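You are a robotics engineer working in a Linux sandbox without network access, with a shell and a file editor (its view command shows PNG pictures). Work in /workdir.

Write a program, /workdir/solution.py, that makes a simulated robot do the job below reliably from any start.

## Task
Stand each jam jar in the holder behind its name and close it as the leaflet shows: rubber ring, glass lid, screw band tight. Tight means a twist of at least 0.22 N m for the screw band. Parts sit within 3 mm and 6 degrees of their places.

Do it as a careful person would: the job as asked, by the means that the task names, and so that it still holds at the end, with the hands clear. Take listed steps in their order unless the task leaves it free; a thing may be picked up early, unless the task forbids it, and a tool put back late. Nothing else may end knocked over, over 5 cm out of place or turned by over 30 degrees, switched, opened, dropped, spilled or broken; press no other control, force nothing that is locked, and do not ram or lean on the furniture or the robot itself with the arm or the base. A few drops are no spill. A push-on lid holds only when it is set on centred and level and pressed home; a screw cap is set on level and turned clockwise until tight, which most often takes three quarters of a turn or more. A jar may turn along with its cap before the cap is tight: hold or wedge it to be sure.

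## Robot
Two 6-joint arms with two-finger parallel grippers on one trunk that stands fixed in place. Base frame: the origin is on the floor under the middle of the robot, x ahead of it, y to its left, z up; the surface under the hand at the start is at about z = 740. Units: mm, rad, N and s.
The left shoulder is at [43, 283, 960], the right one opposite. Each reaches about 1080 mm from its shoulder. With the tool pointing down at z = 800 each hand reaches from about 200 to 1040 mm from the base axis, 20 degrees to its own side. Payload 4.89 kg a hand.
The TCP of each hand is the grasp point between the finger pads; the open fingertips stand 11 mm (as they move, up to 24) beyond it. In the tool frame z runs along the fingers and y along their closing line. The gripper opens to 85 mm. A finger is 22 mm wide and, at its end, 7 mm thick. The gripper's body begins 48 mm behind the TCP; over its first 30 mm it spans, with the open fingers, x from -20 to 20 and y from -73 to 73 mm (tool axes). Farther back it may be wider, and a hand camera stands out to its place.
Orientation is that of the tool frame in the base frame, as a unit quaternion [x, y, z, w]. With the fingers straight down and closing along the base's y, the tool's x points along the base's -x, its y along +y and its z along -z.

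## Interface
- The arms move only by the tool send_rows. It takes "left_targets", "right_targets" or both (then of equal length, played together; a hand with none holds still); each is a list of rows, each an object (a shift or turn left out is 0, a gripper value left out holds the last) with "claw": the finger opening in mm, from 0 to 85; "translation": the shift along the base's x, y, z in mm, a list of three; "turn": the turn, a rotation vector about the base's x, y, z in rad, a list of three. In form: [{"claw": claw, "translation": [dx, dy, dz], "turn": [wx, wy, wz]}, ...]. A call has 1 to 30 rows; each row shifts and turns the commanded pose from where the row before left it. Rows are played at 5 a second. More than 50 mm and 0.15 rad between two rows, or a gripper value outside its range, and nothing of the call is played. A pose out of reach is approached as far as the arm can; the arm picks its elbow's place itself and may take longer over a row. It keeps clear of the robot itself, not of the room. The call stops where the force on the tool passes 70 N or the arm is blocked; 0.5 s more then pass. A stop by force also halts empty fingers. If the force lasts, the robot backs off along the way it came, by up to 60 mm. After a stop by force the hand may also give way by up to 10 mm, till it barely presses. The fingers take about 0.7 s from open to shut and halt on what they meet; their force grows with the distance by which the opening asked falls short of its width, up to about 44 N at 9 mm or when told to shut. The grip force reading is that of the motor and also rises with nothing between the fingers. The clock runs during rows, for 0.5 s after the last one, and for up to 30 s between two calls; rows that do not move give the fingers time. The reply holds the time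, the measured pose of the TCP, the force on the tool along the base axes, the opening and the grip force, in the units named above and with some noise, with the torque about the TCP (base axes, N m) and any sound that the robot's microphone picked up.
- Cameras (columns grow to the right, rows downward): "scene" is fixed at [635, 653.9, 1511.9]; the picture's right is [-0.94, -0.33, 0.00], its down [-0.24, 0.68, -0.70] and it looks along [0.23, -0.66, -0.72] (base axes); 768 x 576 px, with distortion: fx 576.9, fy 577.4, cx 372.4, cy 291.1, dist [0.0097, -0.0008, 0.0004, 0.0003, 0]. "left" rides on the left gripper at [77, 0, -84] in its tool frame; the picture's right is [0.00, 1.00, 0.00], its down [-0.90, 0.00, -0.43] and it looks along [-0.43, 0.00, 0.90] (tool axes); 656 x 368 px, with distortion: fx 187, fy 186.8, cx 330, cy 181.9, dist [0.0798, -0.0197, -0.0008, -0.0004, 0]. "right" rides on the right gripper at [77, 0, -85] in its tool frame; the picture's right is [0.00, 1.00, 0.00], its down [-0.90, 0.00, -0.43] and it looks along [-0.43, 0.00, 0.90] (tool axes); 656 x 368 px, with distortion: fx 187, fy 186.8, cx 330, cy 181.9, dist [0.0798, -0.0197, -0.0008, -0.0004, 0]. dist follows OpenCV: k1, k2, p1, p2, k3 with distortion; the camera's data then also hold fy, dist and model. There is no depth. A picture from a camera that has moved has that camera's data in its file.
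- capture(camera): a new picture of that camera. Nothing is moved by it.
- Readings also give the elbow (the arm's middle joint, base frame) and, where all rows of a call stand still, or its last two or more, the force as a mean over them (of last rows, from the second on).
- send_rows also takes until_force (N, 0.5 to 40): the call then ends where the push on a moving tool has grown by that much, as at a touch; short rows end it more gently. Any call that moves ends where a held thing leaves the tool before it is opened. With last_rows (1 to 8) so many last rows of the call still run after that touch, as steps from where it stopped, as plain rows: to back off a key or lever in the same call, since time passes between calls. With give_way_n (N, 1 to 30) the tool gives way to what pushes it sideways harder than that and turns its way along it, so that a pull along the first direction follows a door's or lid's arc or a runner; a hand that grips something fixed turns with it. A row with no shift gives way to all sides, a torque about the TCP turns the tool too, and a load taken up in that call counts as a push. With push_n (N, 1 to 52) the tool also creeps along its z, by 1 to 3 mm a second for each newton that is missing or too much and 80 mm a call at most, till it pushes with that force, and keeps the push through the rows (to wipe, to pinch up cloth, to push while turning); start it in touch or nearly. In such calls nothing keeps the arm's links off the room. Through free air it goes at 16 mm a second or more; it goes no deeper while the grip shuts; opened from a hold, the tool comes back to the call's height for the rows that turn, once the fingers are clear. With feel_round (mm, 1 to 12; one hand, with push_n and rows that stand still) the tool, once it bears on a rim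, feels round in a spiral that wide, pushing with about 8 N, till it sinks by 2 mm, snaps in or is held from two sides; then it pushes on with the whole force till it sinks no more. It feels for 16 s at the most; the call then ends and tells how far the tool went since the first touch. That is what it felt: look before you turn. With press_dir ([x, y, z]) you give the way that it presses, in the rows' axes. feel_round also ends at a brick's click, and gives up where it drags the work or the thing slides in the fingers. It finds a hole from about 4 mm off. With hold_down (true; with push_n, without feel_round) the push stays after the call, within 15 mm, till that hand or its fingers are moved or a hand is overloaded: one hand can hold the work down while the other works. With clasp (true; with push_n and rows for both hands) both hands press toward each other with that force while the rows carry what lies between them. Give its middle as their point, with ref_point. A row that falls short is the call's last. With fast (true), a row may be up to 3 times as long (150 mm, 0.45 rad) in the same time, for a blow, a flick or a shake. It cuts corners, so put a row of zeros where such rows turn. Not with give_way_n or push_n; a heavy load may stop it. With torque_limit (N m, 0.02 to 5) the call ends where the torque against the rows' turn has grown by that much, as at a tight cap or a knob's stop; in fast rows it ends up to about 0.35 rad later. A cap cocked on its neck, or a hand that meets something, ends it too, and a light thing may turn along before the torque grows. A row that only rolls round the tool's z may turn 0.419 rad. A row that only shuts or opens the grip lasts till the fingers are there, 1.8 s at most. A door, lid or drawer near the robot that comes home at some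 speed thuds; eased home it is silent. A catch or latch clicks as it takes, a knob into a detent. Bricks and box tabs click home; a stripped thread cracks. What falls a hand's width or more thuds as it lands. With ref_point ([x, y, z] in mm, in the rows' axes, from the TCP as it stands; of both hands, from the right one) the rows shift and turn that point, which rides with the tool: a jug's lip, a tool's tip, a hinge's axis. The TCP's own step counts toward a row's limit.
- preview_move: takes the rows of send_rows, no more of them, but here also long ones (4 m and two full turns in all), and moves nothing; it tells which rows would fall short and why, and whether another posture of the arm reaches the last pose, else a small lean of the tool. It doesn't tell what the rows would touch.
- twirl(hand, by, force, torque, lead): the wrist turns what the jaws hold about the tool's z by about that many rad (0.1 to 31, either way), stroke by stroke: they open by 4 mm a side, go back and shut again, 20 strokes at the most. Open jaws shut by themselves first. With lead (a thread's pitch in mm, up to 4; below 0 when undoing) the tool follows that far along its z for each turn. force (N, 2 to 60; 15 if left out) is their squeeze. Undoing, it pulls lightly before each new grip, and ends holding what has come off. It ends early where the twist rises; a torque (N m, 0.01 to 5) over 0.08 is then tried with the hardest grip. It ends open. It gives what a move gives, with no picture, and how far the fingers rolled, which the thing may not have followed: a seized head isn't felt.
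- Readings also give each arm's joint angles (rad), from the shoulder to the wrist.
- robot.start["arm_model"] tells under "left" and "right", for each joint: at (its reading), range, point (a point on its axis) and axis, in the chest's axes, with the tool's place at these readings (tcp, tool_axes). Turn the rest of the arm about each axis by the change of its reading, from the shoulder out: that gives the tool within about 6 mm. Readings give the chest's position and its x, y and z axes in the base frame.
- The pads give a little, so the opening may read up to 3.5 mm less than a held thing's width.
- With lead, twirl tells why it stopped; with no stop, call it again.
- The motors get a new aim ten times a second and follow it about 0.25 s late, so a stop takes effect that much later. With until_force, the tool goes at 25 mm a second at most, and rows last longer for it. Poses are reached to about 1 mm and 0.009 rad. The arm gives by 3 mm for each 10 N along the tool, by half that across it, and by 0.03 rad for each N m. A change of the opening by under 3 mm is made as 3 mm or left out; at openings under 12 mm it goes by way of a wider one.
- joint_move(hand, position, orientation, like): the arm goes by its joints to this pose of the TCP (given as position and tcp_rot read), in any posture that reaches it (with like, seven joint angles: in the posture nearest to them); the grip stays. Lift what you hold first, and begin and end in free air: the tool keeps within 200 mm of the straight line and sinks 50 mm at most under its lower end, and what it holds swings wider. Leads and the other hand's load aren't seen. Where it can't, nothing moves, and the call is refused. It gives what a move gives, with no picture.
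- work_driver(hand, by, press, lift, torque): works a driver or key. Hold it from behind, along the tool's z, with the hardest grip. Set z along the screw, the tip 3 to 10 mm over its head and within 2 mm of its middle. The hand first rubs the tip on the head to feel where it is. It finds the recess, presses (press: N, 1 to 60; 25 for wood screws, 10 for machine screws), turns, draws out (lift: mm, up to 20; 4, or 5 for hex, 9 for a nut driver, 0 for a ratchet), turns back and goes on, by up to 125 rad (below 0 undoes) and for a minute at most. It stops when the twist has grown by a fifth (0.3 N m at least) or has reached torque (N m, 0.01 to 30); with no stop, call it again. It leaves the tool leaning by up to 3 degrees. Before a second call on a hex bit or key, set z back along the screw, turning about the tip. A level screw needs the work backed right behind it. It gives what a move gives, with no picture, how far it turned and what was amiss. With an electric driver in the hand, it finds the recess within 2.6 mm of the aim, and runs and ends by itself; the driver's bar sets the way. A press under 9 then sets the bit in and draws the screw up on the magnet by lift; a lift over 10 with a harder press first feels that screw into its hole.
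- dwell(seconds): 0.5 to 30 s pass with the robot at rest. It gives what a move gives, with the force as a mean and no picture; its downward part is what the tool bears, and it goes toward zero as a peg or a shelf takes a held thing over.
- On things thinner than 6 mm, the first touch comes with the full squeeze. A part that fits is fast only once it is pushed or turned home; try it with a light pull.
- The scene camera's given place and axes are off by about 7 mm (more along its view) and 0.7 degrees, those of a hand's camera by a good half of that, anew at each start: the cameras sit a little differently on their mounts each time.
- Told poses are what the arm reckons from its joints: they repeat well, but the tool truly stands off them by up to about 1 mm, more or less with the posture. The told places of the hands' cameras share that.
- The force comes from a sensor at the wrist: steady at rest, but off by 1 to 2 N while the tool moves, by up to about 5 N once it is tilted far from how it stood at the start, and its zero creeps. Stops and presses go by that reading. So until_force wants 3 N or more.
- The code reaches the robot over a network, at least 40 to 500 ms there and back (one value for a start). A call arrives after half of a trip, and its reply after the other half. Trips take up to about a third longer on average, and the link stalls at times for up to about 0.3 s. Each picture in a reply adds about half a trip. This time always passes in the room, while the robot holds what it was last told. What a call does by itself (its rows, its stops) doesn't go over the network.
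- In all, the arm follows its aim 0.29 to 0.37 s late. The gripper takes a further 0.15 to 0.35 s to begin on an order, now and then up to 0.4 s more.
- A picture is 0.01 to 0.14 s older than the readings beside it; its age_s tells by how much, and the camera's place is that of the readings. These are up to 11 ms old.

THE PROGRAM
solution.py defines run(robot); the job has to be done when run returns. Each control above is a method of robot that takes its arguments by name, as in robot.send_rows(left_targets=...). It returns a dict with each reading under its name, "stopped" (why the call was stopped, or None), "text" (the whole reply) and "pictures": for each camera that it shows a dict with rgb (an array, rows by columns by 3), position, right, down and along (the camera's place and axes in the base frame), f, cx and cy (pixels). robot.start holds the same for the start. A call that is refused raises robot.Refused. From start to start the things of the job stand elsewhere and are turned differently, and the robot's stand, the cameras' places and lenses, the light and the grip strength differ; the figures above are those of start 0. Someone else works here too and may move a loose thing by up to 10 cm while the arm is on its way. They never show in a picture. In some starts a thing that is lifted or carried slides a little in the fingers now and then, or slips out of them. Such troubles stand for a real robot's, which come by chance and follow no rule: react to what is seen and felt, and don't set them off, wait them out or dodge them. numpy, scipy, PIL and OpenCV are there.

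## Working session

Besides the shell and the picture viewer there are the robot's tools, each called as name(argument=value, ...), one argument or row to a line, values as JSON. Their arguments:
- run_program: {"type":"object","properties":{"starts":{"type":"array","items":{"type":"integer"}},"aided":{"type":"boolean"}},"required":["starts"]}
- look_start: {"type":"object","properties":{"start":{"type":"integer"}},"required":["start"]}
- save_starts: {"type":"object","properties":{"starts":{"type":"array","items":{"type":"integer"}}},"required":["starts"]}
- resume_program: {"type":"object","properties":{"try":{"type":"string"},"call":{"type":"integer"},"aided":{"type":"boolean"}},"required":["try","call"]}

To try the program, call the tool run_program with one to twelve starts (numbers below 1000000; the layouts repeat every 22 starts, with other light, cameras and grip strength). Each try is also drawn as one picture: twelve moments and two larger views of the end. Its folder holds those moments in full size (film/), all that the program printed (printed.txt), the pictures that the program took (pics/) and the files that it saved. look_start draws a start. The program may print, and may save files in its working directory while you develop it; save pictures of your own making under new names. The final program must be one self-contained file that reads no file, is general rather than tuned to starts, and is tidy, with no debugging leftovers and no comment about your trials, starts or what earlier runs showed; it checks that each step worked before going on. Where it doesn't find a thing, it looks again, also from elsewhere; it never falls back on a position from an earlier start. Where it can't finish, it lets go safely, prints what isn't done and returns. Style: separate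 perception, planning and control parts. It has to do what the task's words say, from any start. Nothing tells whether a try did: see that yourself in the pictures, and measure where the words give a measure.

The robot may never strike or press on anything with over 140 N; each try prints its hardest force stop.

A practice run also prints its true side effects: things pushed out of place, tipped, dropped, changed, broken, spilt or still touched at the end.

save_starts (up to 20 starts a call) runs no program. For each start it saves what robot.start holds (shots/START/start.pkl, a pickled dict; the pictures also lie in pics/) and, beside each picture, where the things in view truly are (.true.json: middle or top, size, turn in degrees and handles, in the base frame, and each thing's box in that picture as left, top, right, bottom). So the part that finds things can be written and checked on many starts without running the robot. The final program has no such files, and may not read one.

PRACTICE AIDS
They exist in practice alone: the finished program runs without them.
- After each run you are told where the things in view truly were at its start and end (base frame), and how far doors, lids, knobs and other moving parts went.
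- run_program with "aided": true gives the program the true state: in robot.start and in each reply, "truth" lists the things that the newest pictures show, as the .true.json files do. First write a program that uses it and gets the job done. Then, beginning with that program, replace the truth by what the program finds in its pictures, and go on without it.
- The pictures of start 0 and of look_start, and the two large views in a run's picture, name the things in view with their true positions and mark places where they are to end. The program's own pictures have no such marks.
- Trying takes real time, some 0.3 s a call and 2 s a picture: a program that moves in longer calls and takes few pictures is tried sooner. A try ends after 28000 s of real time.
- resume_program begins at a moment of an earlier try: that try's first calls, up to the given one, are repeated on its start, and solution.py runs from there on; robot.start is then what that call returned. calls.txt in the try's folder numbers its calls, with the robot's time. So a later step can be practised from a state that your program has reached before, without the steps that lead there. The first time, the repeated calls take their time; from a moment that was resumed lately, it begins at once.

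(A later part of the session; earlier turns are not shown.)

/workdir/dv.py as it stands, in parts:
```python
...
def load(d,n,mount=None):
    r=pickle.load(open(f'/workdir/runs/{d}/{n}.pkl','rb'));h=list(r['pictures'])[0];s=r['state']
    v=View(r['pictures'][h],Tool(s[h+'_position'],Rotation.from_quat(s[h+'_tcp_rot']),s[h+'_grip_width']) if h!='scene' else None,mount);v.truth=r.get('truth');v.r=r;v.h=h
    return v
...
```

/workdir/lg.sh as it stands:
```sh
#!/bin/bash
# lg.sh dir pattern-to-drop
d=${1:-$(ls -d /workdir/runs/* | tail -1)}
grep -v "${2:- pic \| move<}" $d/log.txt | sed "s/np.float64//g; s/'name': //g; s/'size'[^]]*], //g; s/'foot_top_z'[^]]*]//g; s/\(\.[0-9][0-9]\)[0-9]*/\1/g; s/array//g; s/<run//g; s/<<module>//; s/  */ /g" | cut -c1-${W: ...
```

resume_program(
  try="runs/009_start1",
  call=128,
  aided=true,
)

```text
start 1: the program crashed; ended at 250 s after 10 calls; force stops 0; side effects: none; picture: runs/011_start1/film.png
truly, at the start (base frame, mm): marble jar holder middle [906.0, 11.0, 755.0], turned -89.0 degrees; strawberry jam jar middle [935.0, 239.0, 783.0], turned -86.0 degrees; apricot jam jar middle [942.0, 159.0, 783.0], turned -86.0 degrees; plum jam jar middle [923.0, 398.0, 783.0], turned -86.0 degrees; gooseberry jam jar middle [929.0, 318.0, 783.0], turned -86.0 degrees; rubber ring middle [841.0, 392.0, 762.0], turned -86.0 degrees; rubber ring middle [848.0, 312.0, 762.0], turned -86.0 degrees; rubber ring middle [854.0, 232.0, 762.0], turned -86.0 degrees; rubber ring middle [860.0, 153.0, 762.0], turned -86.0 degrees; glass lid middle [795.0, -175.0, 753.0], turned -74.0 degrees; glass lid middle [816.0, -252.0, 753.0], turned -74.0 degrees; glass lid middle [838.0, -329.0, 753.0], turned -74.0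 degrees; glass lid middle [860.0, -406.0, 753.0], turned -74.0 degrees; screw band middle [874.0, -153.0, 762.0], turned -164.0 degrees; screw band middle [895.0, -230.0, 762.0], turned -164.0 degrees; screw band middle [917.0, -307.0, 762.0], turned -164.0 degrees
truly, at the end (base frame, mm): marble jar holder middle [687.0, 11.0, 755.0], turned -90.0 degrees; strawberry jam jar middle [738.0, 52.0, 783.0], turned -90.0 degrees; apricot jam jar middle [737.0, -30.0, 783.0], turned -89.0 degrees; plum jam jar middle [657.0, 52.0, 783.0], turned -90.0 degrees; gooseberry jam jar middle [657.0, -30.0, 783.0], turned -89.0 degrees; rubber ring middle [841.0, 394.0, 762.0], turned -85.0 degrees; rubber ring middle [848.0, 312.0, 762.0], turned -86.0 degrees; rubber ring middle [854.0, 232.0, 762.0], turned -86.0 degrees; rubber ring middle [860.0, 153.0, 762.0], turned -86.0 degrees; glass lid middle [795.0, -175.0, 753.0], turned -74.0 degrees; glass lid middle [816.0, -252.0, 753.0], turned -74.0 degrees; glass lid middle [838.0, -329.0, 753.0], turned -74.0 degrees; glass lid middle [860.0, -406.0, 753.0], turned -74.0 degrees; screw band middle [874.0, -153.0, 762.0], turned -164.0 degrees; screw band middle [895.0, -230.0, 762.0], turned -164.0 degrees; screw band middle [917.0, -307.0, 762.0], turned -164.0 degrees
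Traceback (most recent call last):
  File "solution.py", line 548, in run
    try: _inner(_Proxy(robot))
         ~~~~~~^^^^^^^^^^^^^^^
  File "solution.py", line 486, in run
    L.move(L.position+up(8),step=2);L.move(L.position+up(92),step=20);v=L.look();q,sh=F3(v,RING,L.position-up(z0));log('= held',q-L.position,sh,z0,S(T(robot,'ring'))[k]);off=(q-L.position)
    ~~~~~~^^^^^^^^^^^^^^^^^^^^^^^^^
  File "solution.py", line 438, in move
    raise Setback(f"the {self.side} hand did not arrive ({stopped or 'out of reach'})")
<run_path>.Setback: the left hand did not arrive (stopped in row 5 (left hand): the held thing left the tool; the commanded pose is now the measured one)
```

```bash
cd /workdir; ./lg.sh "" " pic \| move<\|grip<.* w [56]\|^ "
```

```text
= ring [841.42 391.52] 0.94 [841. 392. 762.]
#8 t247.9 l grip [841.4, 391.0, 782.5] [0.0, 0.0, 0.1] F [-0.4, -0.2, 1.0] Mz 0.03 w 42.4 14.3 
Traceback (most recent call last):
_path>.Setback: the left hand did not arrive (stopped in row 5 (left hand): the held thing left the tool; the commanded pose is now the measured one)
```

```bash
cd /workdir && ls && wc -l src/*.py && cat src/00_head.py src/10_camera.py
```

```text
build.sh
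cam0.py
devhook.py
dv.py
exp1.py
exp2.py
ld.py
lg.sh
lib0.py
mounts.pkl
pics
runs
shots
solution.py
src
start0
t1.py
t2.py
t3.py
t4.py
v
   30 src/00_head.py
  210 src/10_camera.py
   88 src/20_holder.py
   51 src/50_plan.py
   88 src/60_arm.py
  467 total
"""Stand four jam jars in their holder and close each with its ring, lid and band.

Lengths are in mm, angles in rad, forces in N, all in the robot's base frame.
"""
import math
from dataclasses import dataclass

import cv2
import numpy as np
from scipy.optimize import least_squares, linear_sum_assignment
from scipy.spatial.transform import Rotation

TABLE = 740.0
WORK_AREA = ((590, -660), (1130, 660))

HOLDER_TOP = TABLE + 30
HOLDER_SIZE = (180.0, 170.0)
POCKETS = ((50.0, -41.0), (50.0, 41.0), (-30.0, -41.0), (-30.0, 41.0))
POCKET_WIDTH = 49.4
LABEL_SIZE, LABEL_OFFSET = (16.7, 62.0), 39.0
JAR_WIDTH = 48.0
BAND_TOP = 825.0


SIDES = {"left": 1, "right": -1}
SHOULDER = (60.0, 420.0, 960.0)
ARM_SPAN, ARM_OFFSET, WRIST_LINK, HAND_LENGTH = 809.0, 134.0, 100.0, 142.0
FINGER_WIDTH = 22.0


# ================================================================ perception

def fingertip(opening):
    """How far the fingertips stand beyond the TCP at this opening."""
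    return math.sqrt(57.0 ** 2 - (opening / 2 - 5.5) ** 2) - 32.6


class View:
    """A picture with its camera's pose. A hand camera is placed from the tool's pose and its mount."""

    def __init__(self, picture, tool=None, mount=None):
        self.tool = tool
        self.rgb = picture["rgb"].astype(np.float32)
        self.focal = np.array([picture["f"], picture.get("fy", picture["f"])])
        self.middle = np.array([picture["cx"], picture["cy"]])
        self.dist = picture.get("dist", np.zeros(5))
        self.told = np.array([picture[k] for k in ("right", "down", "along")], float).T
        self.axes, self.origin = self.told, np.array(picture["position"], float)
        if tool is not None:
            given = np.r_[np.zeros(3), (self.origin - tool.position) @ self.told]
            self.seat(given if mount is None else mount)

    def seat(self, mount):
        """Apply a mount: the camera's turn and its place from the TCP, both in its told axes."""
        self.mount = np.array(mount)
        self.axes = self.told @ Rotation.from_rotvec(mount[:3]).as_matrix()
        self.origin = self.tool.position + self.told @ mount[3:]

    def project(self, points):
        q = (np.asarray(points, float) - self.origin) @ self.axes
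        depth = np.maximum(q[..., 2], 1e-3)
        x, y = q[..., 0] / depth, q[..., 1] / depth
        r2 = np.minimum(x * x + y * y, 3.5)
        k1, k2, p1, p2, k3 = self.dist
        g = 1 + r2 * (k1 + r2 * (k2 + r2 * k3))
        lens = np.stack([x * g + 2 * p1 * x * y + p2 * (r2 + 2 * x * x),
                         y * g + p1 * (r2 + 2 * y * y) + 2 * p2 * x * y], -1)
        return np.clip(lens * self.focal + self.middle, -1e4, 1e4)

    def sample(self, pixels):
        flat = np.asarray(pixels, np.float32).reshape(-1, pixels.shape[-2], 2)
        out = cv2.remap(self.rgb, flat[..., 0], flat[..., 1], cv2.INTER_CUBIC,
                        borderMode=cv2.BORDER_REPLICATE)
        return np.clip(out, 0, 255).reshape(pixels.shape[:-1] + (3,))

    def colours(self, points):
        return self.sample(self.project(points))

    def sees(self, points):
        """Which points lie inside the picture and are not behind the gripper."""
        uv = self.project(points)
        rows, cols = self.rgb.shape[:2]
        seen = (uv > 4).all(-1) & (uv[..., 0] < cols - 5) & (uv[..., 1] < rows - 5)
        if self.tool is None:
            return seen
        eye = self.tool.local(self.origin)
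        ray = self.tool.local(points) - eye
        half, tip = self.tool.opening / 2, fingertip(self.tool.opening)
        for plane in (12.0, 0.0, -12.0):
            along = (plane - eye[0]) / np.minimum(ray[..., 0], -1e-6)
            side, back = np.abs(eye[1] + along * ray[..., 1]), tip - eye[2] - along * ray[..., 2]
            finger = (back > -2.5) & (side > half - 2) & (side < half + 11 + 0.3 * back)
            seen &= ~((along < 1) & (finger | (back > 33)))
        return seen

    def plan(self, low, high, height, step):
        """The level plane at this height as a map (rows along x), its points and its valid part."""
        x, y = np.meshgrid(np.arange(low[0], high[0], step), np.arange(low[1], high[1], step),
                           indexing="ij")
        points = np.stack([x, y, np.full(x.shape, float(height))], -1)
        return self.colours(points), points, self.sees(points)


class Tool:
    """Pose and opening of a gripper."""

    def __init__(self, position, rotation, opening):
        self.position, self.rotation, self.opening = np.array(position, float), rotation, opening

    def local(self, points):
        return (np.asarray(points, float) - self.position) @ self.rotation.as_matrix()

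    def world(self, points):
        return np.asarray(points, float) @ self.rotation.as_matrix().T + self.position


def turned(points, yaw):
    """Points turned about the vertical."""
    c, s = math.cos(yaw), math.sin(yaw)
    return np.asarray(points, float) @ np.array([[c, s, 0], [-s, c, 0], [0, 0, 1]])


def wrap(angle, period=2 * math.pi):
    return (angle + period / 2) % period - period / 2


class Outline:
    """Edges of a thing: points, tangents, and the side (1 left, -1 right, 0 either) that is bright."""

    def __init__(self, points, tangents, bright=0):
        self.points, self.tangents = np.asarray(points, float), np.asarray(tangents, float)
        self.bright = np.zeros(len(self.points)) + bright

    def __add__(self, other):
        return Outline(np.vstack([self.points, other.points]),
                       np.vstack([self.tangents, other.tangents]), np.r_[self.bright, other.bright])

    def only(self, keep):
        return Outline(self.points[keep], self.tangents[keep], self.bright[keep])

    def at(self, position, yaw=0.0):
        return Outline(turned(self.points, yaw) + position, turned(self.tangents, yaw), self.bright)

    @staticmethod
    def circle(radius, height=0.0, bright=0):
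        a = np.linspace(0, 2 * math.pi, int(4 * radius), endpoint=False)
        return Outline(np.c_[radius * np.cos(a), radius * np.sin(a), 0 * a + height],
                       np.c_[-np.sin(a), np.cos(a), 0 * a], bright)

    @staticmethod
    def rectangle(middle, size, corner, bright=0, height=0.0):
        points, tangents = [], []
        for k in range(4):
            out, run = size[k % 2] / 2, size[1 - k % 2] / 2 - corner
            along = np.linspace(-run, run, int(run) + 1)
            side = np.c_[0 * along + out, along, 0 * along + height]
            points.append(turned(side, k * math.pi / 2) + [middle[0], middle[1], 0])
            tangents.append(turned(np.tile([0, 1, 0], (len(along), 1)), k * math.pi / 2))
        return Outline(np.vstack(points), np.vstack(tangents), bright)


def trace(view, outline, reach):
    """Look across each outline point, so many pixels either way, for the picture's edge.

    Returns the edge pixels, the unit normals in the picture, and weights (0 where none is found).
    """
    uv = view.project(outline.points)
    along = view.project(outline.points + 0.5 * outline.tangents) - uv
    along /= np.linalg.norm(along, axis=1, keepdims=True) + 1e-9
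    normal = np.c_[along[:, 1], -along[:, 0]]
    steps = np.arange(-reach - 1, reach + 1.01, 0.25)
    line = uv[:, None] + steps[None, :, None] * normal[:, None]
    profile = sum(view.sample(line + k * along[:, None]) for k in (-1, 0, 1)) / 3
    slope = profile[:, 6:] - profile[:, :-6]
    size = np.linalg.norm(slope, axis=2)
    size[(slope.sum(2) * outline.bright[:, None]) < 0] = 0
    steps = steps[3:-3]
    peak = (size[:, 1:-1] >= size[:, :-2]) & (size[:, 1:-1] > size[:, 2:])
    best = 1 + np.argmax(peak * size[:, 1:-1] * np.exp(-(steps[1:-1] / (1.2 * reach)) ** 2), axis=1)
    index = np.arange(len(uv))
    before, top, after = (size[index, best + k] for k in (-1, 0, 1))
    shift = steps[best] + 0.125 * (before - after) / np.minimum(before - 2 * top + after, -1e-6)
    contrast = top / (profile.mean((1, 2)) + 30)
    found = peak[index, best - 1] & (contrast > 0.06) & view.sees(outline.points)
    weight = np.sqrt(np.minimum(contrast / 0.4, 1)) * found
    return uv + np.where(found, shift, 0)[:, None] * normal, normal, weight


def misfit(view, points, edges):
    pixels, normal, weight = edges
    return ((view.project(points) - pixels) * normal).sum(1) * weight


def fit(view, shape, pose, reaches=(4, 2, 1.5)):
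    """Refine pose so that the outline shape(pose) lies on the picture's edges.

    Returns the pose and the share of the outline's points that have an edge on them.
    """
    pose = np.array(pose, float)
    for reach in reaches:
        edges = trace(view, shape(pose), reach)
        if np.count_nonzero(edges[2]) < 12:
            return pose, 0.0
        step = least_squares(lambda d: np.r_[misfit(view, shape(pose + d).points, edges), 0.02 * d],
                             np.zeros(len(pose)), loss="cauchy", f_scale=reach / 4, max_nfev=15)
        pose = pose + step.x
    points = shape(pose).points
    close = (edges[2] > 0) & (np.abs(misfit(view, points, edges)) < 0.7 * edges[2])
    return pose, close.sum() / max(view.sees(points).sum(), 0.5 * len(points))


def edge_field(image, valid):
    """Direction of the edges in a map, as a doubled angle, with a length of at most 1."""
    smooth = cv2.GaussianBlur(image, (0, 0), 0.7)
    gx, gy = np.gradient(smooth, axis=0), np.gradient(smooth, axis=1)
    floor = (0.05 * (smooth.mean(2) + 30)) ** 2
    scale = valid / ((gx * gx + gy * gy).sum(2) + floor)
    return [cv2.GaussianBlur((part.sum(2) * scale).astype(np.float32), (0, 0), 0.7)
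            for part in (gx * gx - gy * gy, 2 * gx * gy)]


def match(field, outline, step):
    """For each cell of a map, how well a level outline laid there agrees with the edges."""
    cells = np.round(outline.points[:, :2] / step).astype(int)
    half = np.abs(cells).max()
    tx, ty = outline.tangents[:, 0], outline.tangents[:, 1]
    score = 0
    for part, value in zip(field, (ty * ty - tx * tx, -2 * tx * ty)):
        kernel = np.zeros((2 * half + 1, 2 * half + 1), np.float32)
        np.add.at(kernel, tuple((cells + half).T), value / len(cells))
        score = score + cv2.filter2D(part, -1, kernel, borderType=cv2.BORDER_CONSTANT)
    return score


def peaks(score, points, least, apart):
    """The points at which a score map peaks, best first."""
    top = (score >= cv2.dilate(score, np.ones((apart, apart), np.uint8))) & (score > least)
    return points[top][np.argsort(-score[top])]
```

```bash
cd /workdir && cat src/20_holder.py src/50_plan.py src/60_arm.py
```

```text
@dataclass
class Holder:
    """Pose of the holder: its x axis runs from the front row of pockets to the back row."""
    x: float
    y: float
    yaw: float

    def point(self, ahead, left, height=HOLDER_TOP):
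        return turned([ahead, left, height], self.yaw) + [self.x, self.y, 0]

    def pocket(self, index, height=HOLDER_TOP):
        return self.point(*POCKETS[index], height)


def holder_outline(filled=()):
    """Name labels and the rims of the empty pockets."""
    outline = Outline.rectangle((0, 0), HOLDER_SIZE, 16)
    for index, (ahead, left) in enumerate(POCKETS):
        outline += Outline.rectangle((ahead - LABEL_OFFSET, left), LABEL_SIZE, 2, -1)
        if index not in filled:
            outline += Outline.rectangle((ahead, left), (POCKET_WIDTH, POCKET_WIDTH), 2, -1)
    return outline


def holder_shape(view, holder, filled):
    """The holder's outline, less what its jars hide, as a function of (x, y, 100 * yaw[, rise])."""
    outline = holder_outline(filled)
    placed = outline.at([holder.x, holder.y, HOLDER_TOP], holder.yaw).points
    clear = np.ones(len(placed), bool)
    for index in filled:
        for height in np.linspace(HOLDER_TOP, BAND_TOP + 4, 6):
            part = (height - HOLDER_TOP) / (view.origin[2] - HOLDER_TOP)
            ray = turned(placed + part * (view.origin - placed) - holder.pocket(index), -holder.yaw)
            clear &= np.abs(ray[:, :2]).max(1) > JAR_WIDTH / 2 + 3
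    outline = outline.only(clear)
    return lambda pose: outline.at([pose[0], pose[1], HOLDER_TOP + sum(pose[3:])], pose[2] / 100)


def refine_holder(view, holder, filled, rough=False):
    """A rough fit also frees the height, which takes up most of a camera's mount error."""
    start = [holder.x, holder.y, 100 * holder.yaw] + [0.0] * rough
    pose, share = fit(view, holder_shape(view, holder, filled), start,
                      (5, 4, 2, 1.5) if rough else (3, 2, 1.5))
    return Holder(pose[0], pose[1], pose[2] / 100), share


def find_holder(view, filled=()):
    """The holder anywhere in the picture, or None."""
    step = 2.5
    image, points, valid = view.plan(*WORK_AREA, HOLDER_TOP, step)
    field, outline, found = edge_field(image, valid), holder_outline(filled), []
    for yaw in np.radians(np.arange(-75, 76, 3)):
        score = match(field, outline.at([0, 0, 0], yaw), step)
        found += [(score.max(), Holder(*points.reshape(-1, 3)[score.argmax(), :2], yaw))]
    found.sort(key=lambda item: -item[0])
    holder, share = max((refine_holder(view, guess, filled, True) for _, guess in found[:3]),
                        key=lambda item: item[1])
    return holder if share > 0.5 else None


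def calibrate(views, holders, filled=()):
    """The mount error of a hand camera, from pictures of the holder at several turns of the wrist.

    Returns it with the holder's pose and the worst share of matching edges among the pictures.
    """
    shapes = [holder_shape(view, holder, filled) for view, holder in zip(views, holders)]
    poses = [fit(view, shape, [h.x, h.y, 100 * h.yaw, 0], (5, 4, 2))[0]
             for view, shape, h in zip(views, shapes, holders)]
    prior, scale = views[0].mount, np.r_[np.full(3, 0.01), np.ones(3)]

    def residuals(state, traced):
        for view in views:
            view.seat(prior + state[3:] * scale)
        return [misfit(view, shape(state[:3]).points, edges)
                for view, shape, edges in zip(views, shapes, traced)]

    state = np.r_[np.mean(poses, 0)[:3], np.zeros(6)]
    for reach in (2.5, 2, 1.5):
        traced = [trace(view, shape(pose), reach) for view, shape, pose in zip(views, shapes, poses)]
        state = least_squares(lambda s: np.concatenate(residuals(s, traced) + [0.05 * s[3:]]), state,
                              loss="soft_l1" if reach > 2 else "cauchy", f_scale=reach / 4).x
        errors = residuals(state, traced)
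        poses = [state[:3]] * len(views)
    share = min(np.mean(np.abs(error[edges[2] > 0]) < 0.7) if edges[2].any() else 0.0
                for error, edges in zip(errors, traced))
    return views[0].mount, Holder(state[0], state[1], state[2] / 100), share


# ================================================================== planning

def hand_rotation(yaw=0.0, lean=0.0):
    """Fingers down and closing along y, leaned outwards about that line, then turned by yaw."""
    return Rotation.from_euler("ZY", [yaw, math.pi - lean])


def yaw_of(rotation):
    closing = rotation.apply([0, 1, 0])
    return math.atan2(-closing[0], closing[1])


def straight_rows(shift, start, end, step):
    """Rows for a straight move that starts and ends softly and never winds the wrist past its back."""
    yaws = yaw_of(start), yaw_of(end)
    first, last = (Rotation.from_euler("z", -yaw) * r for yaw, r in zip(yaws, (start, end)))
    tilt, sweep = (last * first.inv()).as_rotvec(), yaws[1] - yaws[0]
    count = math.ceil(max(np.linalg.norm(shift) / step, (np.linalg.norm(tilt) + abs(sweep)) / 0.14, 1))
    marks = np.r_[0, (np.arange(count) + 0.5) / count, 1] if count > 1 else np.array([0.0, 1.0])
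    poses = [Rotation.from_euler("z", yaws[0] + mark * sweep) * Rotation.from_rotvec(mark * tilt) * first
             for mark in marks]
    return [{"translation": (shift * part).tolist(), "turn": (after * before.inv()).as_rotvec().tolist()}
            for part, before, after in zip(np.diff(marks), poses, poses[1:])]


def in_reach(side, position, rotation):
    """Whether the arm gets there with its elbow still a little bent."""
    sign = SIDES[side]
    z = rotation.apply([0, 0, 1])
    wrist = np.asarray(position) - HAND_LENGTH * z - [SHOULDER[0], sign * SHOULDER[1], SHOULDER[2]]
    swing = math.atan2(wrist[1], wrist[0]) + sign * math.asin(ARM_OFFSET / math.hypot(*wrist[:2]))
    across = np.array([-math.sin(swing), math.cos(swing), 0])
    link = np.cross(z, across)
    span = wrist - WRIST_LINK * link / np.linalg.norm(link)
    return np.linalg.norm(span - across * (span @ across)) < ARM_SPAN


def least_lean(side, positions, yaw=0.0, most=40):
    """The smallest lean with which all these positions are in reach, or None."""
    for degrees in range(most + 1):
        rotation = hand_rotation(yaw, math.radians(degrees))
        if all(in_reach(side, position, rotation) for position in positions):
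            return math.radians(degrees)
    return None


def tip_drop(opening, lean=0.0):
    """How far the lowest corner of a finger lies below the TCP."""
    return fingertip(opening) * math.cos(lean) + FINGER_WIDTH / 2 * abs(math.sin(lean))


# =================================================================== control

class Setback(Exception):
    """A step did not work out; it may be tried again."""


def up(height):
    return np.array([0.0, 0.0, height])


class Arm:
    """One arm with its gripper and camera, moved by absolute poses."""

    def __init__(self, robot, side):
        self.robot, self.side, self.mount = robot, side, None
        self.read(robot.start)
        self.aim, self.aim_rotation = self.position, self.rotation

    def read(self, reply):
        self.reply = reply
        self.position = np.array(reply[self.side + "_position"], float)
        self.rotation = Rotation.from_quat(reply[self.side + "_tcp_rot"])
        self.opening = reply[self.side + "_grip_width"]
        self.force = np.array(reply[self.side + "_wrist_force"], float)
        self.moment = np.array(reply[self.side + "_moment"], float)

    def resync(self):
        self.aim, self.aim_rotation = self.position, self.rotation

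    def play(self, rows, **options):
        """Send rows; returns why they were stopped, or None."""
        for first in range(0, len(rows), 30):
            self.read(self.robot.send_rows(**{self.side + "_targets": rows[first:first + 30]}, **options))
            if self.reply["stopped"]:
                break
        return self.reply["stopped"]

    def travel(self, position=None, rotation=None, opening=None, step=45.0, **options):
        """Go in a straight line, starting and ending softly; returns why it was stopped, or None."""
        position = self.aim if position is None else np.array(position, float)
        rotation = self.aim_rotation if rotation is None else rotation
        rows = straight_rows(position - self.aim, self.aim_rotation, rotation, step)
        if opening is not None:
            rows[0]["claw"] = float(opening)
        stopped = self.play(rows + [{"translation": [0, 0, 0]}], **options)
        miss = (self.rotation * rotation.inv()).as_rotvec()
        if stopped or np.linalg.norm(self.position - position) > 3 or np.linalg.norm(miss) > 0.03:
            self.resync()
        else:
            self.aim = position + 0.3 * (self.position - position)
            self.aim_rotation = Rotation.from_rotvec(0.5 * miss) * rotation
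        return stopped

    def move(self, position=None, rotation=None, opening=None, step=45.0):
        """A move through free air, which has to arrive."""
        goal = self.aim if position is None else position
        stopped = self.travel(position, rotation, opening, step)
        if stopped or np.linalg.norm(self.position - goal) > 6:
            raise Setback(f"the {self.side} hand did not arrive ({stopped or 'out of reach'})")

    def settle(self, position, rotation, tolerance=0.3, tries=8):
        """Repeat a short move until the hand's reading is sideways within the tolerance."""
        for attempt in range(tries):
            self.move(position + up(0.5 * (attempt % 2)), rotation, step=12.0)
            off = np.linalg.norm((self.position - position)[:2])
            if off < tolerance * (1 + attempt / tries) and (self.rotation * rotation.inv()).magnitude() < 0.008:
                return

    def feel(self, position, force=5.0, step=5.0):
        """Move until something is touched; tells whether it was."""
        return bool(self.travel(position, step=step, until_force=force))

    def press(self, force, seconds=1.0, **options):
        """Creep straight down until the hand pushes with this force."""
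        rows = [{"translation": [0, 0, 0]}] * max(2, round(5 * seconds))
        stopped = self.play(rows, push_n=force, press_dir=[0, 0, -1], **options)
        self.resync()
        return stopped

    def grip(self, opening):
        self.play([{"claw": float(opening)}] * 2)
        return self.opening

    def look(self):
        picture = self.robot.capture(camera=self.side)["pictures"][self.side]
        return View(picture, Tool(self.position, self.rotation, self.opening), self.mount)
```

```bash
cd /workdir && cat exp1.py exp2.py devhook.py dv.py build.sh lg.sh
```

```text
def T(robot,n): return [t for t in robot.truth if n in t['name']]
def cal(A,H):
    s=SIDES[A.side];views=[]
    for yaw,a,b,z in [(0,55,50,850),(0,55,-50,850),(0,40,0,905),(75,0,0,850),(130,0,0,850),(-80,0,0,850)]:
        y=math.radians(yaw*s)
        if yaw: a,b=55*math.cos(y),55*math.sin(y)
        A.move(H.point(a,b,z),hand_rotation(H.yaw+y),85);views.append(A.look())
    hs=[refine_holder(v,H,(),True)[0] for v in views]
    A.mount,H,sh=calibrate(views,hs);log('cal',np.degrees(A.mount[:3]),A.mount[3:],H,sh)
    A.move(H.point(40,0,880),hand_rotation(H.yaw));return H
def run(robot):
    L,R=Arm(robot,'left'),Arm(robot,'right')
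    R.move([560,-400,950],hand_rotation());L.move([800,40,920],hand_rotation())
    H=find_holder(L.look());p=H.point(-38,0,753+tip_drop(32));l=least_lean('left',[p+up(40)],H.yaw)
    L.move(p+up(40),hand_rotation(H.yaw,l),58);L.feel(p,10);L.grip(0)
    L.travel(L.aim+[680-H.x,0,0],step=15);L.grip(55);L.move(L.position+up(60));L.move([730,0,900],hand_rotation(),85)
    H=find_holder(L.look());H=cal(L,H);L.move([560,400,950],hand_rotation());cal(R,H);R.move([560,-400,950],hand_rotation())
    import pickle;pickle.dump((L.mount,R.mount),open('mounts.pkl','wb'))
    for k,n in enumerate(['apricot','straw','goose','plum']):
        J=T(robot,n)[0];c=np.array(J['centre'],float);yaw=wrap(math.radians(J['yaw']+90),math.pi/2)
        l=least_lean('left',[c+up(75)],yaw);L.move(c+up(75),hand_rotation(yaw,l),70);v=L.look()
        o=Outline.circle(13.6,62,-1)+Outline.circle(21.2,59.3)
        q,sh=fit(v,lambda p:o.at([p[0],p[1],752]),c[:2]);log('jar',n,q,sh,c)
        p=np.r_[q,752+27+tip_drop(48,l)];L.settle(p+up(30),hand_rotation(yaw,l),.5);L.feel(p,8);L.grip(30);L.look();z0=L.position[2]-752
        L.move(L.position+up(70),step=20);v=L.look();log('held',T(robot,n),z0)
        L.move(H.pocket(k,770+z0+60),hand_rotation(H.yaw,l),step=30);v=L.look();H,sh=refine_holder(v,H,range(k));log(H,sh,T(robot,n),T(robot,'holder'))
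        L.settle(H.pocket(k,770+z0+3),hand_rotation(H.yaw,l),.25);L.look()
        if k%2==0: L.press(5,2.5)
        else: L.feel(L.aim-up(35),5,2)
        log('base at',L.position[2]-z0)
        if L.position[2]-z0>765:
            L.press(10,2,feel_round=3);log('base at',L.position[2]-z0)
        L.grip(58);L.move(L.position+up(70),step=20);L.look();log(T(robot,n),H.pocket(k))

def T(robot,n): return [t for t in robot.truth if n in t['name']]
def S(ts): return [(t['centre'],t['tilt']) for t in ts]
JAR=Outline.circle(13.6,62,-1)+Outline.circle(21.2,59.3)
RING=Outline.circle(21.2,4,1)+Outline.circle(16.35,4,-1)
LID=Outline.circle(21.1,7.5,1)
BAND=Outline.circle(23.9,20.7,1)+Outline.circle(14.6,20.7,-1)
def F(v,o,c,z):
    q,sh=fit(v,lambda p:o.at([p[0],p[1],z]),c[:2]);return q,sh
def F3(v,o,c):
    q,sh=fit(v,lambda p:o.at(p),c);return q,sh
def run(robot):
    L,R=Arm(robot,'left'),Arm(robot,'right');L.mount=np.array([-0.007937892543853974, 9.450774142706152e-05, -0.006657342668144606, 0.952344887019207, -33.37253471389536, -114.77389882440582]);R.mount=np.array([0.0012965707340194257, 0.00010330057999356734, 0.0008990046116526622, 3.513943059787632, -28.086493376158508, -113.3579363210038])
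    H=Holder(687.2,10.7,0);D=hand_rotation()
    L.move([760,100,900],D);L.look();rings=[t['centre'] for t in T(robot,'ring')]
    for k,w in enumerate([37,34,30,38]):
        c=np.array(rings[k],float);L.move(np.r_[c[:2],870],D,54);L.move(c+up(55));q,sh=F(L.look(),RING,c,760);log('= ring',q,sh,c)
        p=np.r_[q,760.2+tip_drop(42)];L.settle(p+up(10),D,.5);L.move(p,step=5);L.grip(w);L.look();z0=L.position[2]-760
        L.move(L.position+up(8),step=2);L.move(L.position+up(92),step=20);v=L.look();q,sh=F3(v,RING,L.position-up(z0));log('= held',q-L.position,sh,z0,S(T(robot,'ring'))[k]);off=(q-L.position)
        L.move(H.pocket(k,811+z0+45),step=30);v=L.look();j,sh=F(v,JAR,H.pocket(k),752);q,s2=F3(v,RING,L.position+off);off=q-L.position;log('= jar',j,sh,off,s2)
        L.settle(np.r_[j-off[:2],814+z0+3],D,.25);L.look();L.press(3,1.5);log('= base',L.position[2]-z0);L.look()
        L.grip(52);L.move(L.position+up(45),step=15);v=L.look();log('= on',F3(v,RING,np.r_[j,811.3]),S(T(robot,'ring'))[k])
    L.move([560,400,950],D)
    R.move([780,-250,900],D);R.look();lids=[t['centre'] for t in T(robot,'lid')];bands=[t['centre'] for t in T(robot,'band')]
    J=[]
    for k in range(2):
        c=np.array(lids[k],float);R.move(np.r_[c[:2],870],D,56);R.move(c+up(60));q,sh=F(R.look(),LID,c,752);log('= lid',q,sh,c)
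        p=np.r_[q,753.2+tip_drop(42)];R.settle(p+up(12),D,.5);R.move(p,step=5);R.grip(36);R.look();z0=R.position[2]-752
        R.move(R.position+up(115),step=20);v=R.look();q,sh=F3(v,LID,R.position-up(z0));log('= held',q-R.position,sh,z0);off=(q-R.position)
        R.move(H.pocket(k,815+z0+45),step=30);v=R.look();j,sh=F(v,Outline.circle(13.6,62,-1),H.pocket(k),752);q,s2=F3(v,LID,R.position+off);log('= jar',j,sh,q-R.position,s2);J.append(j)
        R.settle(np.r_[j,815+6+z0+3],D,.25);R.look();R.press(4,1.5);log('= base',R.position[2]-z0)
        if R.position[2]-z0>817: R.press(8,2,feel_round=2);log('= base',R.position[2]-z0)
        R.grip(54);R.move(R.position+up(45),step=15);v=R.look();log('= on',S(T(robot,'lid'))[k],S(T(robot,'ring'))[k])
    for k in range(2):
        c=np.array(bands[k],float);R.move(np.r_[c[:2],870],D,64);R.move(c+up(60));q,sh=F(R.look(),BAND,c,752);log('= band',q,sh,c)
        p=np.r_[q,752+5+tip_drop(50)];R.settle(p+up(20),D,.5);R.move(p,step=8);R.grip(42);R.look();z0=R.position[2]-752
        R.move(R.position+up(115),step=20);v=R.look();q,sh=F3(v,BAND,R.position-up(z0));log('= held',q-R.position,sh,z0);off=(q-R.position)
        R.move(H.pocket(k,823+z0+45),step=30);v=R.look()
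        R.settle(np.r_[J[k]-off[:2],823+z0+3],D,.25);R.look();R.press(4,2);log('= base',R.position[2]-z0,S(T(robot,'band'))[k])
        if k==0:
            for i in range(3):
                R.read(robot.twirl(hand='right',by=12,force=25,torque=.35,lead=3));R.resync();log('= tw',T(robot,'band')[k],T(robot,'apricot'));break
        else:
            for i in range(10):
                R.play([dict(turn=[0,0,-.26])]*2,push_n=4,torque_limit=.35);R.resync();log('= tu',T(robot,'band')[k]['yaw'],S(T(robot,'band'))[k],T(robot,'straw')[0]['yaw'])
                if R.reply['stopped']: break
                if i==4: R.grip(60);R.move(R.position,D);R.grip(42)
        R.grip(62);R.move(R.position+up(45),step=15);R.move(None,D);R.look()

# ---- development logging
import pickle as _pk, contextlib as _cl, traceback as _tb
np.set_printoptions(precision=2,suppress=True,linewidth=220)
_N=[0];_LOG=[None]
def log(*a):
    if _LOG[0] is None: _LOG[0]=open('log.txt','w')
    print(*a,file=_LOG[0],flush=True)
class _Proxy:
    def __init__(s,r): s._r=r;s.start=r.start;s.Refused=r.Refused;s.state=r.start;s.truth=r.start.get('truth')
    def __getattr__(s,name):
        f=getattr(s._r,name)
        def call(**kw):
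            import sys
            rep=f(**kw);_N[0]+=1
            if rep.get('truth'): s.truth=rep['truth']
            fr=sys._getframe(1);st=[]
            while fr and len(st)<5: st.append(fr.f_code.co_name);fr=fr.f_back
            st=[x for x in st if x not in('play','travel','<lambda>','_inner','attempt')][:3]
            if name=='capture':
                r=dict(rep);r['state']={k:v for k,v in s.state.items() if k not in('pictures','truth','text','arm_model')}
                me=sys._getframe(1).f_locals.get('self');r['mount']=getattr(me,'mount',None);r['by']=st
                _pk.dump(r,open(f'p{_N[0]}.pkl','wb'));log(f'#{_N[0]} pic',kw['camera'],'<'.join(st))
            elif 't' in rep:
                s.state=rep;h=kw.get('hand') or ('left' if 'left_targets' in kw else 'right' if 'right_targets' in kw else getattr(sys._getframe(1).f_locals.get('self'),'side','left'))
                e=Rotation.from_quat(rep[h+'_tcp_rot'])*Rotation.from_quat([0,1,0,0]).inv()
                txt=' '.join(x for x in rep['text'].split('\n') if not x.startswith(('left_','right_','chest','t:','left joints','right joints')))
                log(f'#{_N[0]} t{rep["t"]}',h[0],'<'.join(st),rep[h+'_position'],np.round(e.as_euler('ZYX',degrees=True),1).tolist(),'F',rep[h+'_wrist_force'],'Mz',rep[h+'_moment'][2],'w',rep[h+'_grip_width'],rep[h+'_finger_force'],txt.replace('the force on the tool changed by as much as was asked; the commanded pose now lies on the row\'s line, as far along as the tool got','TOUCH'))
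            return rep
        return call
_inner=run
def run(robot):
    try: _inner(_Proxy(robot))
    except Exception:
        log(_tb.format_exc());raise
import pickle,glob,sys,time
for f in sorted(glob.glob('/workdir/src/*.py')): exec(compile(open(f).read(),f,'exec'))
np.set_printoptions(precision=2,suppress=True,linewidth=200)
SETS=('006_start13','007_start2','007_start5','007_start8','007_start17')
def load(d,n,mount=None):
    r=pickle.load(open(f'/workdir/runs/{d}/{n}.pkl','rb'));h=list(r['pictures'])[0];s=r['state']
    v=View(r['pictures'][h],Tool(s[h+'_position'],Rotation.from_quat(s[h+'_tcp_rot']),s[h+'_grip_width']) if h!='scene' else None,mount);v.truth=r.get('truth');v.r=r;v.h=h
    return v
def tr(v,n): return [t for t in v.truth if n in t['name']]
def draw(v,outl,k=3,box=None):
    im=cv2.resize(v.rgb.astype('u1'),None,fx=k,fy=k,interpolation=cv2.INTER_CUBIC)
    uv=(v.project(outl.points)+.5)*k-.5
    for p,s in zip(uv,v.sees(outl.points)): cv2.circle(im,(int(round(p[0])),int(round(p[1]))),1 if k>3 else 0,(0,0,255) if s else (255,0,255),-1)
    if box: c=np.clip(uv.mean(0).astype(int),box//2,np.array(im.shape[1::-1])-box//2);im=im[c[1]-box//2:c[1]+box//2,c[0]-box//2:c[0]+box//2]
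    return im[::-1,::-1]
def sheet(ims,n,name='v/a.png'):
    ims=list(ims)
    while len(ims)%n: ims.append(0*ims[0])
    cv2.imwrite('/workdir/'+name,np.vstack([np.hstack(ims[i:i+n]) for i in range(0,len(ims),n)])[...,::-1].astype('u1'))
def P(d,n):
    r=pickle.load(open(f'/workdir/runs/{d}/p{n}.pkl','rb'));return load(d,f'p{n}',r['mount'])
def crop(v,p,half=45,size=380):
    u=np.clip(v.project(np.array(p,float)).astype(int),half,np.array(v.rgb.shape[1::-1])-half)
    return cv2.resize(v.rgb[u[1]-half:u[1]+half,u[0]-half:u[0]+half][::-1,::-1],(size,size),interpolation=cv2.INTER_CUBIC).clip(0,255)
#!/bin/bash
# build.sh [extra files]: concatenates src and extras into solution.py
cd /workdir; cat src/*.py "$@" > solution.py; python3 -c "import ast;ast.parse(open('solution.py').read())"
#!/bin/bash
# lg.sh dir pattern-to-drop
d=${1:-$(ls -d /workdir/runs/* | tail -1)}
grep -v "${2:- pic \| move<}" $d/log.txt | sed "s/np.float64//g; s/'name': //g; s/'size'[^]]*], //g; s/'foot_top_z'[^]]*]//g; s/\(\.[0-9][0-9]\)[0-9]*/\1/g; s/array//g; s/<run//g; s/<<module>//; s/  */ /g" | cut -c1-${W:-330}
```

```bash
cd /workdir && ls runs runs/011_start1 | head -60; ./lg.sh runs/011_start1 | head -20; cat shots/1/pics/*scene*.true.json | python3 -c "
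import json,sys
d=json.load(sys.stdin)
for t in (d if isinstance(d,list) else d.get('things',d)): print(t)" | cut -c1-300
```

```text
runs:
003_start0
004_start0
005_start0
006_start13
007_start17
007_start2
007_start5
007_start8
008_start1
009_start1
010_start1
011_start1

runs/011_start1:
calls.txt
film
film.png
log.txt
p2.pkl
p5.pkl
p9.pkl
pics
printed.txt
solution.py
= ring [841.42 391.52] 0.94 [841. 392. 762.]
#8 t247.9 l grip [841.4, 391.0, 782.5] [0.0, 0.0, 0.1] F [-0.4, -0.2, 1.0] Mz 0.03 w 42.4 14.3 
Traceback (most recent call last):
 File "solution.py", line 548, in run
 try: _inner(_Proxy(robot))
 ~~~~~~^^^^^^^^^^^^^^^
 File "solution.py", line 486, in run
 L.move(L.position+up(8),step=2);L.move(L.position+up(92),step=20);v=L.look();q,sh=F3(v,RING,L.position-up(z0));log('= held',q-L.position,sh,z0,S(T(robot,'ring'))[k]);off=(q-L.position)
 ~~~~~~^^^^^^^^^^^^^^^^^^^^^^^^^
 File "solution.py", line 438, in move
 raise Setback(f"the {self.side} hand did not arrive ({stopped or 'out of reach'})")
_path>.Setback: the left hand did not arrive (stopped in row 5 (left hand): the held thing left the tool; the commanded pose is now the measured one)

{'name': 'marble jar holder', 'centre': [906.0, 11.0, 755.0], 'size': [170.0, 180.0, 30.0], 'yaw': -89.0, 'tilt': 0, 'foot_top_z': [740.0, 770.0], 'box': [272, 256, 408, 373]}
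{'name': 'strawberry jam jar', 'centre': [935.0, 239.0, 783.0], 'size': [48.0, 48.0, 62.0], 'yaw': -86.0, 'tilt': 0, 'foot_top_z': [752.0, 814.0], 'box': [222, 371, 264, 418]}
{'name': 'apricot jam jar', 'centre': [942.0, 159.0, 783.0], 'size': [48.0, 48.0, 62.0], 'yaw': -86.0, 'tilt': 0, 'foot_top_z': [752.0, 814.0], 'box': [252, 333, 291, 379]}
{'name': 'plum jam jar', 'centre': [923.0, 398.0, 783.0], 'size': [48.0, 48.0, 62.0], 'yaw': -86.0, 'tilt': 0, 'foot_top_z': [752.0, 814.0], 'box': [157, 455, 205, 505]}
{'name': 'gooseberry jam jar', 'centre': [929.0, 318.0, 783.0], 'size': [48.0, 48.0, 62.0], 'yaw': -86.0, 'tilt': 0, 'foot_top_z': [752.0, 814.0], 'box': [191, 411, 236, 459]}
{'name': 'rubber ring', 'centre': [841.0, 392.0, 762.0], 'size': [42.0, 42.0, 4.0], 'yaw': -86.0, 'tilt': 0, 'foot_top_z': [760.0, 764.0], 'box': [214, 494, 244, 524]}
{'name': 'rubber ring', 'centre': [848.0, 312.0, 762.0], 'size': [42.0, 42.0, 4.0], 'yaw': -86.0, 'tilt': 0, 'foot_top_z': [760.0, 764.0], 'box': [246, 450, 274, 477]}
{'name': 'rubber ring', 'centre': [854.0, 232.0, 762.0], 'size': [42.0, 42.0, 4.0], 'yaw': -86.0, 'tilt': 0, 'foot_top_z': [760.0, 764.0], 'box': [275, 408, 302, 434]}
{'name': 'rubber ring', 'centre': [860.0, 153.0, 762.0], 'size': [42.0, 42.0, 4.0], 'yaw': -86.0, 'tilt': 0, 'foot_top_z': [760.0, 764.0], 'box': [302, 370, 329, 394]}
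{'name': 'glass lid', 'centre': [795.0, -175.0, 753.0], 'size': [42.0, 42.0, 14.0], 'yaw': -74.0, 'tilt': 0, 'foot_top_z': [746.0, 760.0], 'box': [438, 259, 461, 279]}
{'name': 'glass lid', 'centre': [816.0, -252.0, 753.0], 'size': [42.0, 42.0, 14.0], 'yaw': -74.0, 'tilt': 0, 'foot_top_z': [746.0, 760.0], 'box': [448, 227, 471, 247]}
{'name': 'glass lid', 'centre': [838.0, -329.0, 753.0], 'size': [42.0, 42.0, 14.0], 'yaw': -74.0, 'tilt': 0, 'foot_top_z': [746.0, 760.0], 'box': [457, 199, 480, 218]}
{'name': 'glass lid', 'centre': [860.0, -406.0, 753.0], 'size': [42.0, 42.0, 14.0], 'yaw': -74.0, 'tilt': 0, 'foot_top_z': [746.0, 760.0], 'box': [467, 172, 488, 189]}
{'name': 'screw band', 'centre': [874.0, -153.0, 762.0], 'size': [50.0, 50.0, 21.0], 'yaw': -164.0, 'tilt': 0, 'foot_top_z': [752.0, 773.0], 'box': [392, 243, 419, 270]}
{'name': 'screw band', 'centre': [895.0, -230.0, 762.0], 'size': [50.0, 50.0, 21.0], 'yaw': -164.0, 'tilt': 0, 'foot_top_z': [752.0, 773.0], 'box': [404, 213, 430, 239]}
{'name': 'screw band', 'centre': [917.0, -307.0, 762.0], 'size': [50.0, 50.0, 21.0], 'yaw': -164.0, 'tilt': 0, 'foot_top_z': [752.0, 773.0], 'box': [415, 185, 440, 210]}
```

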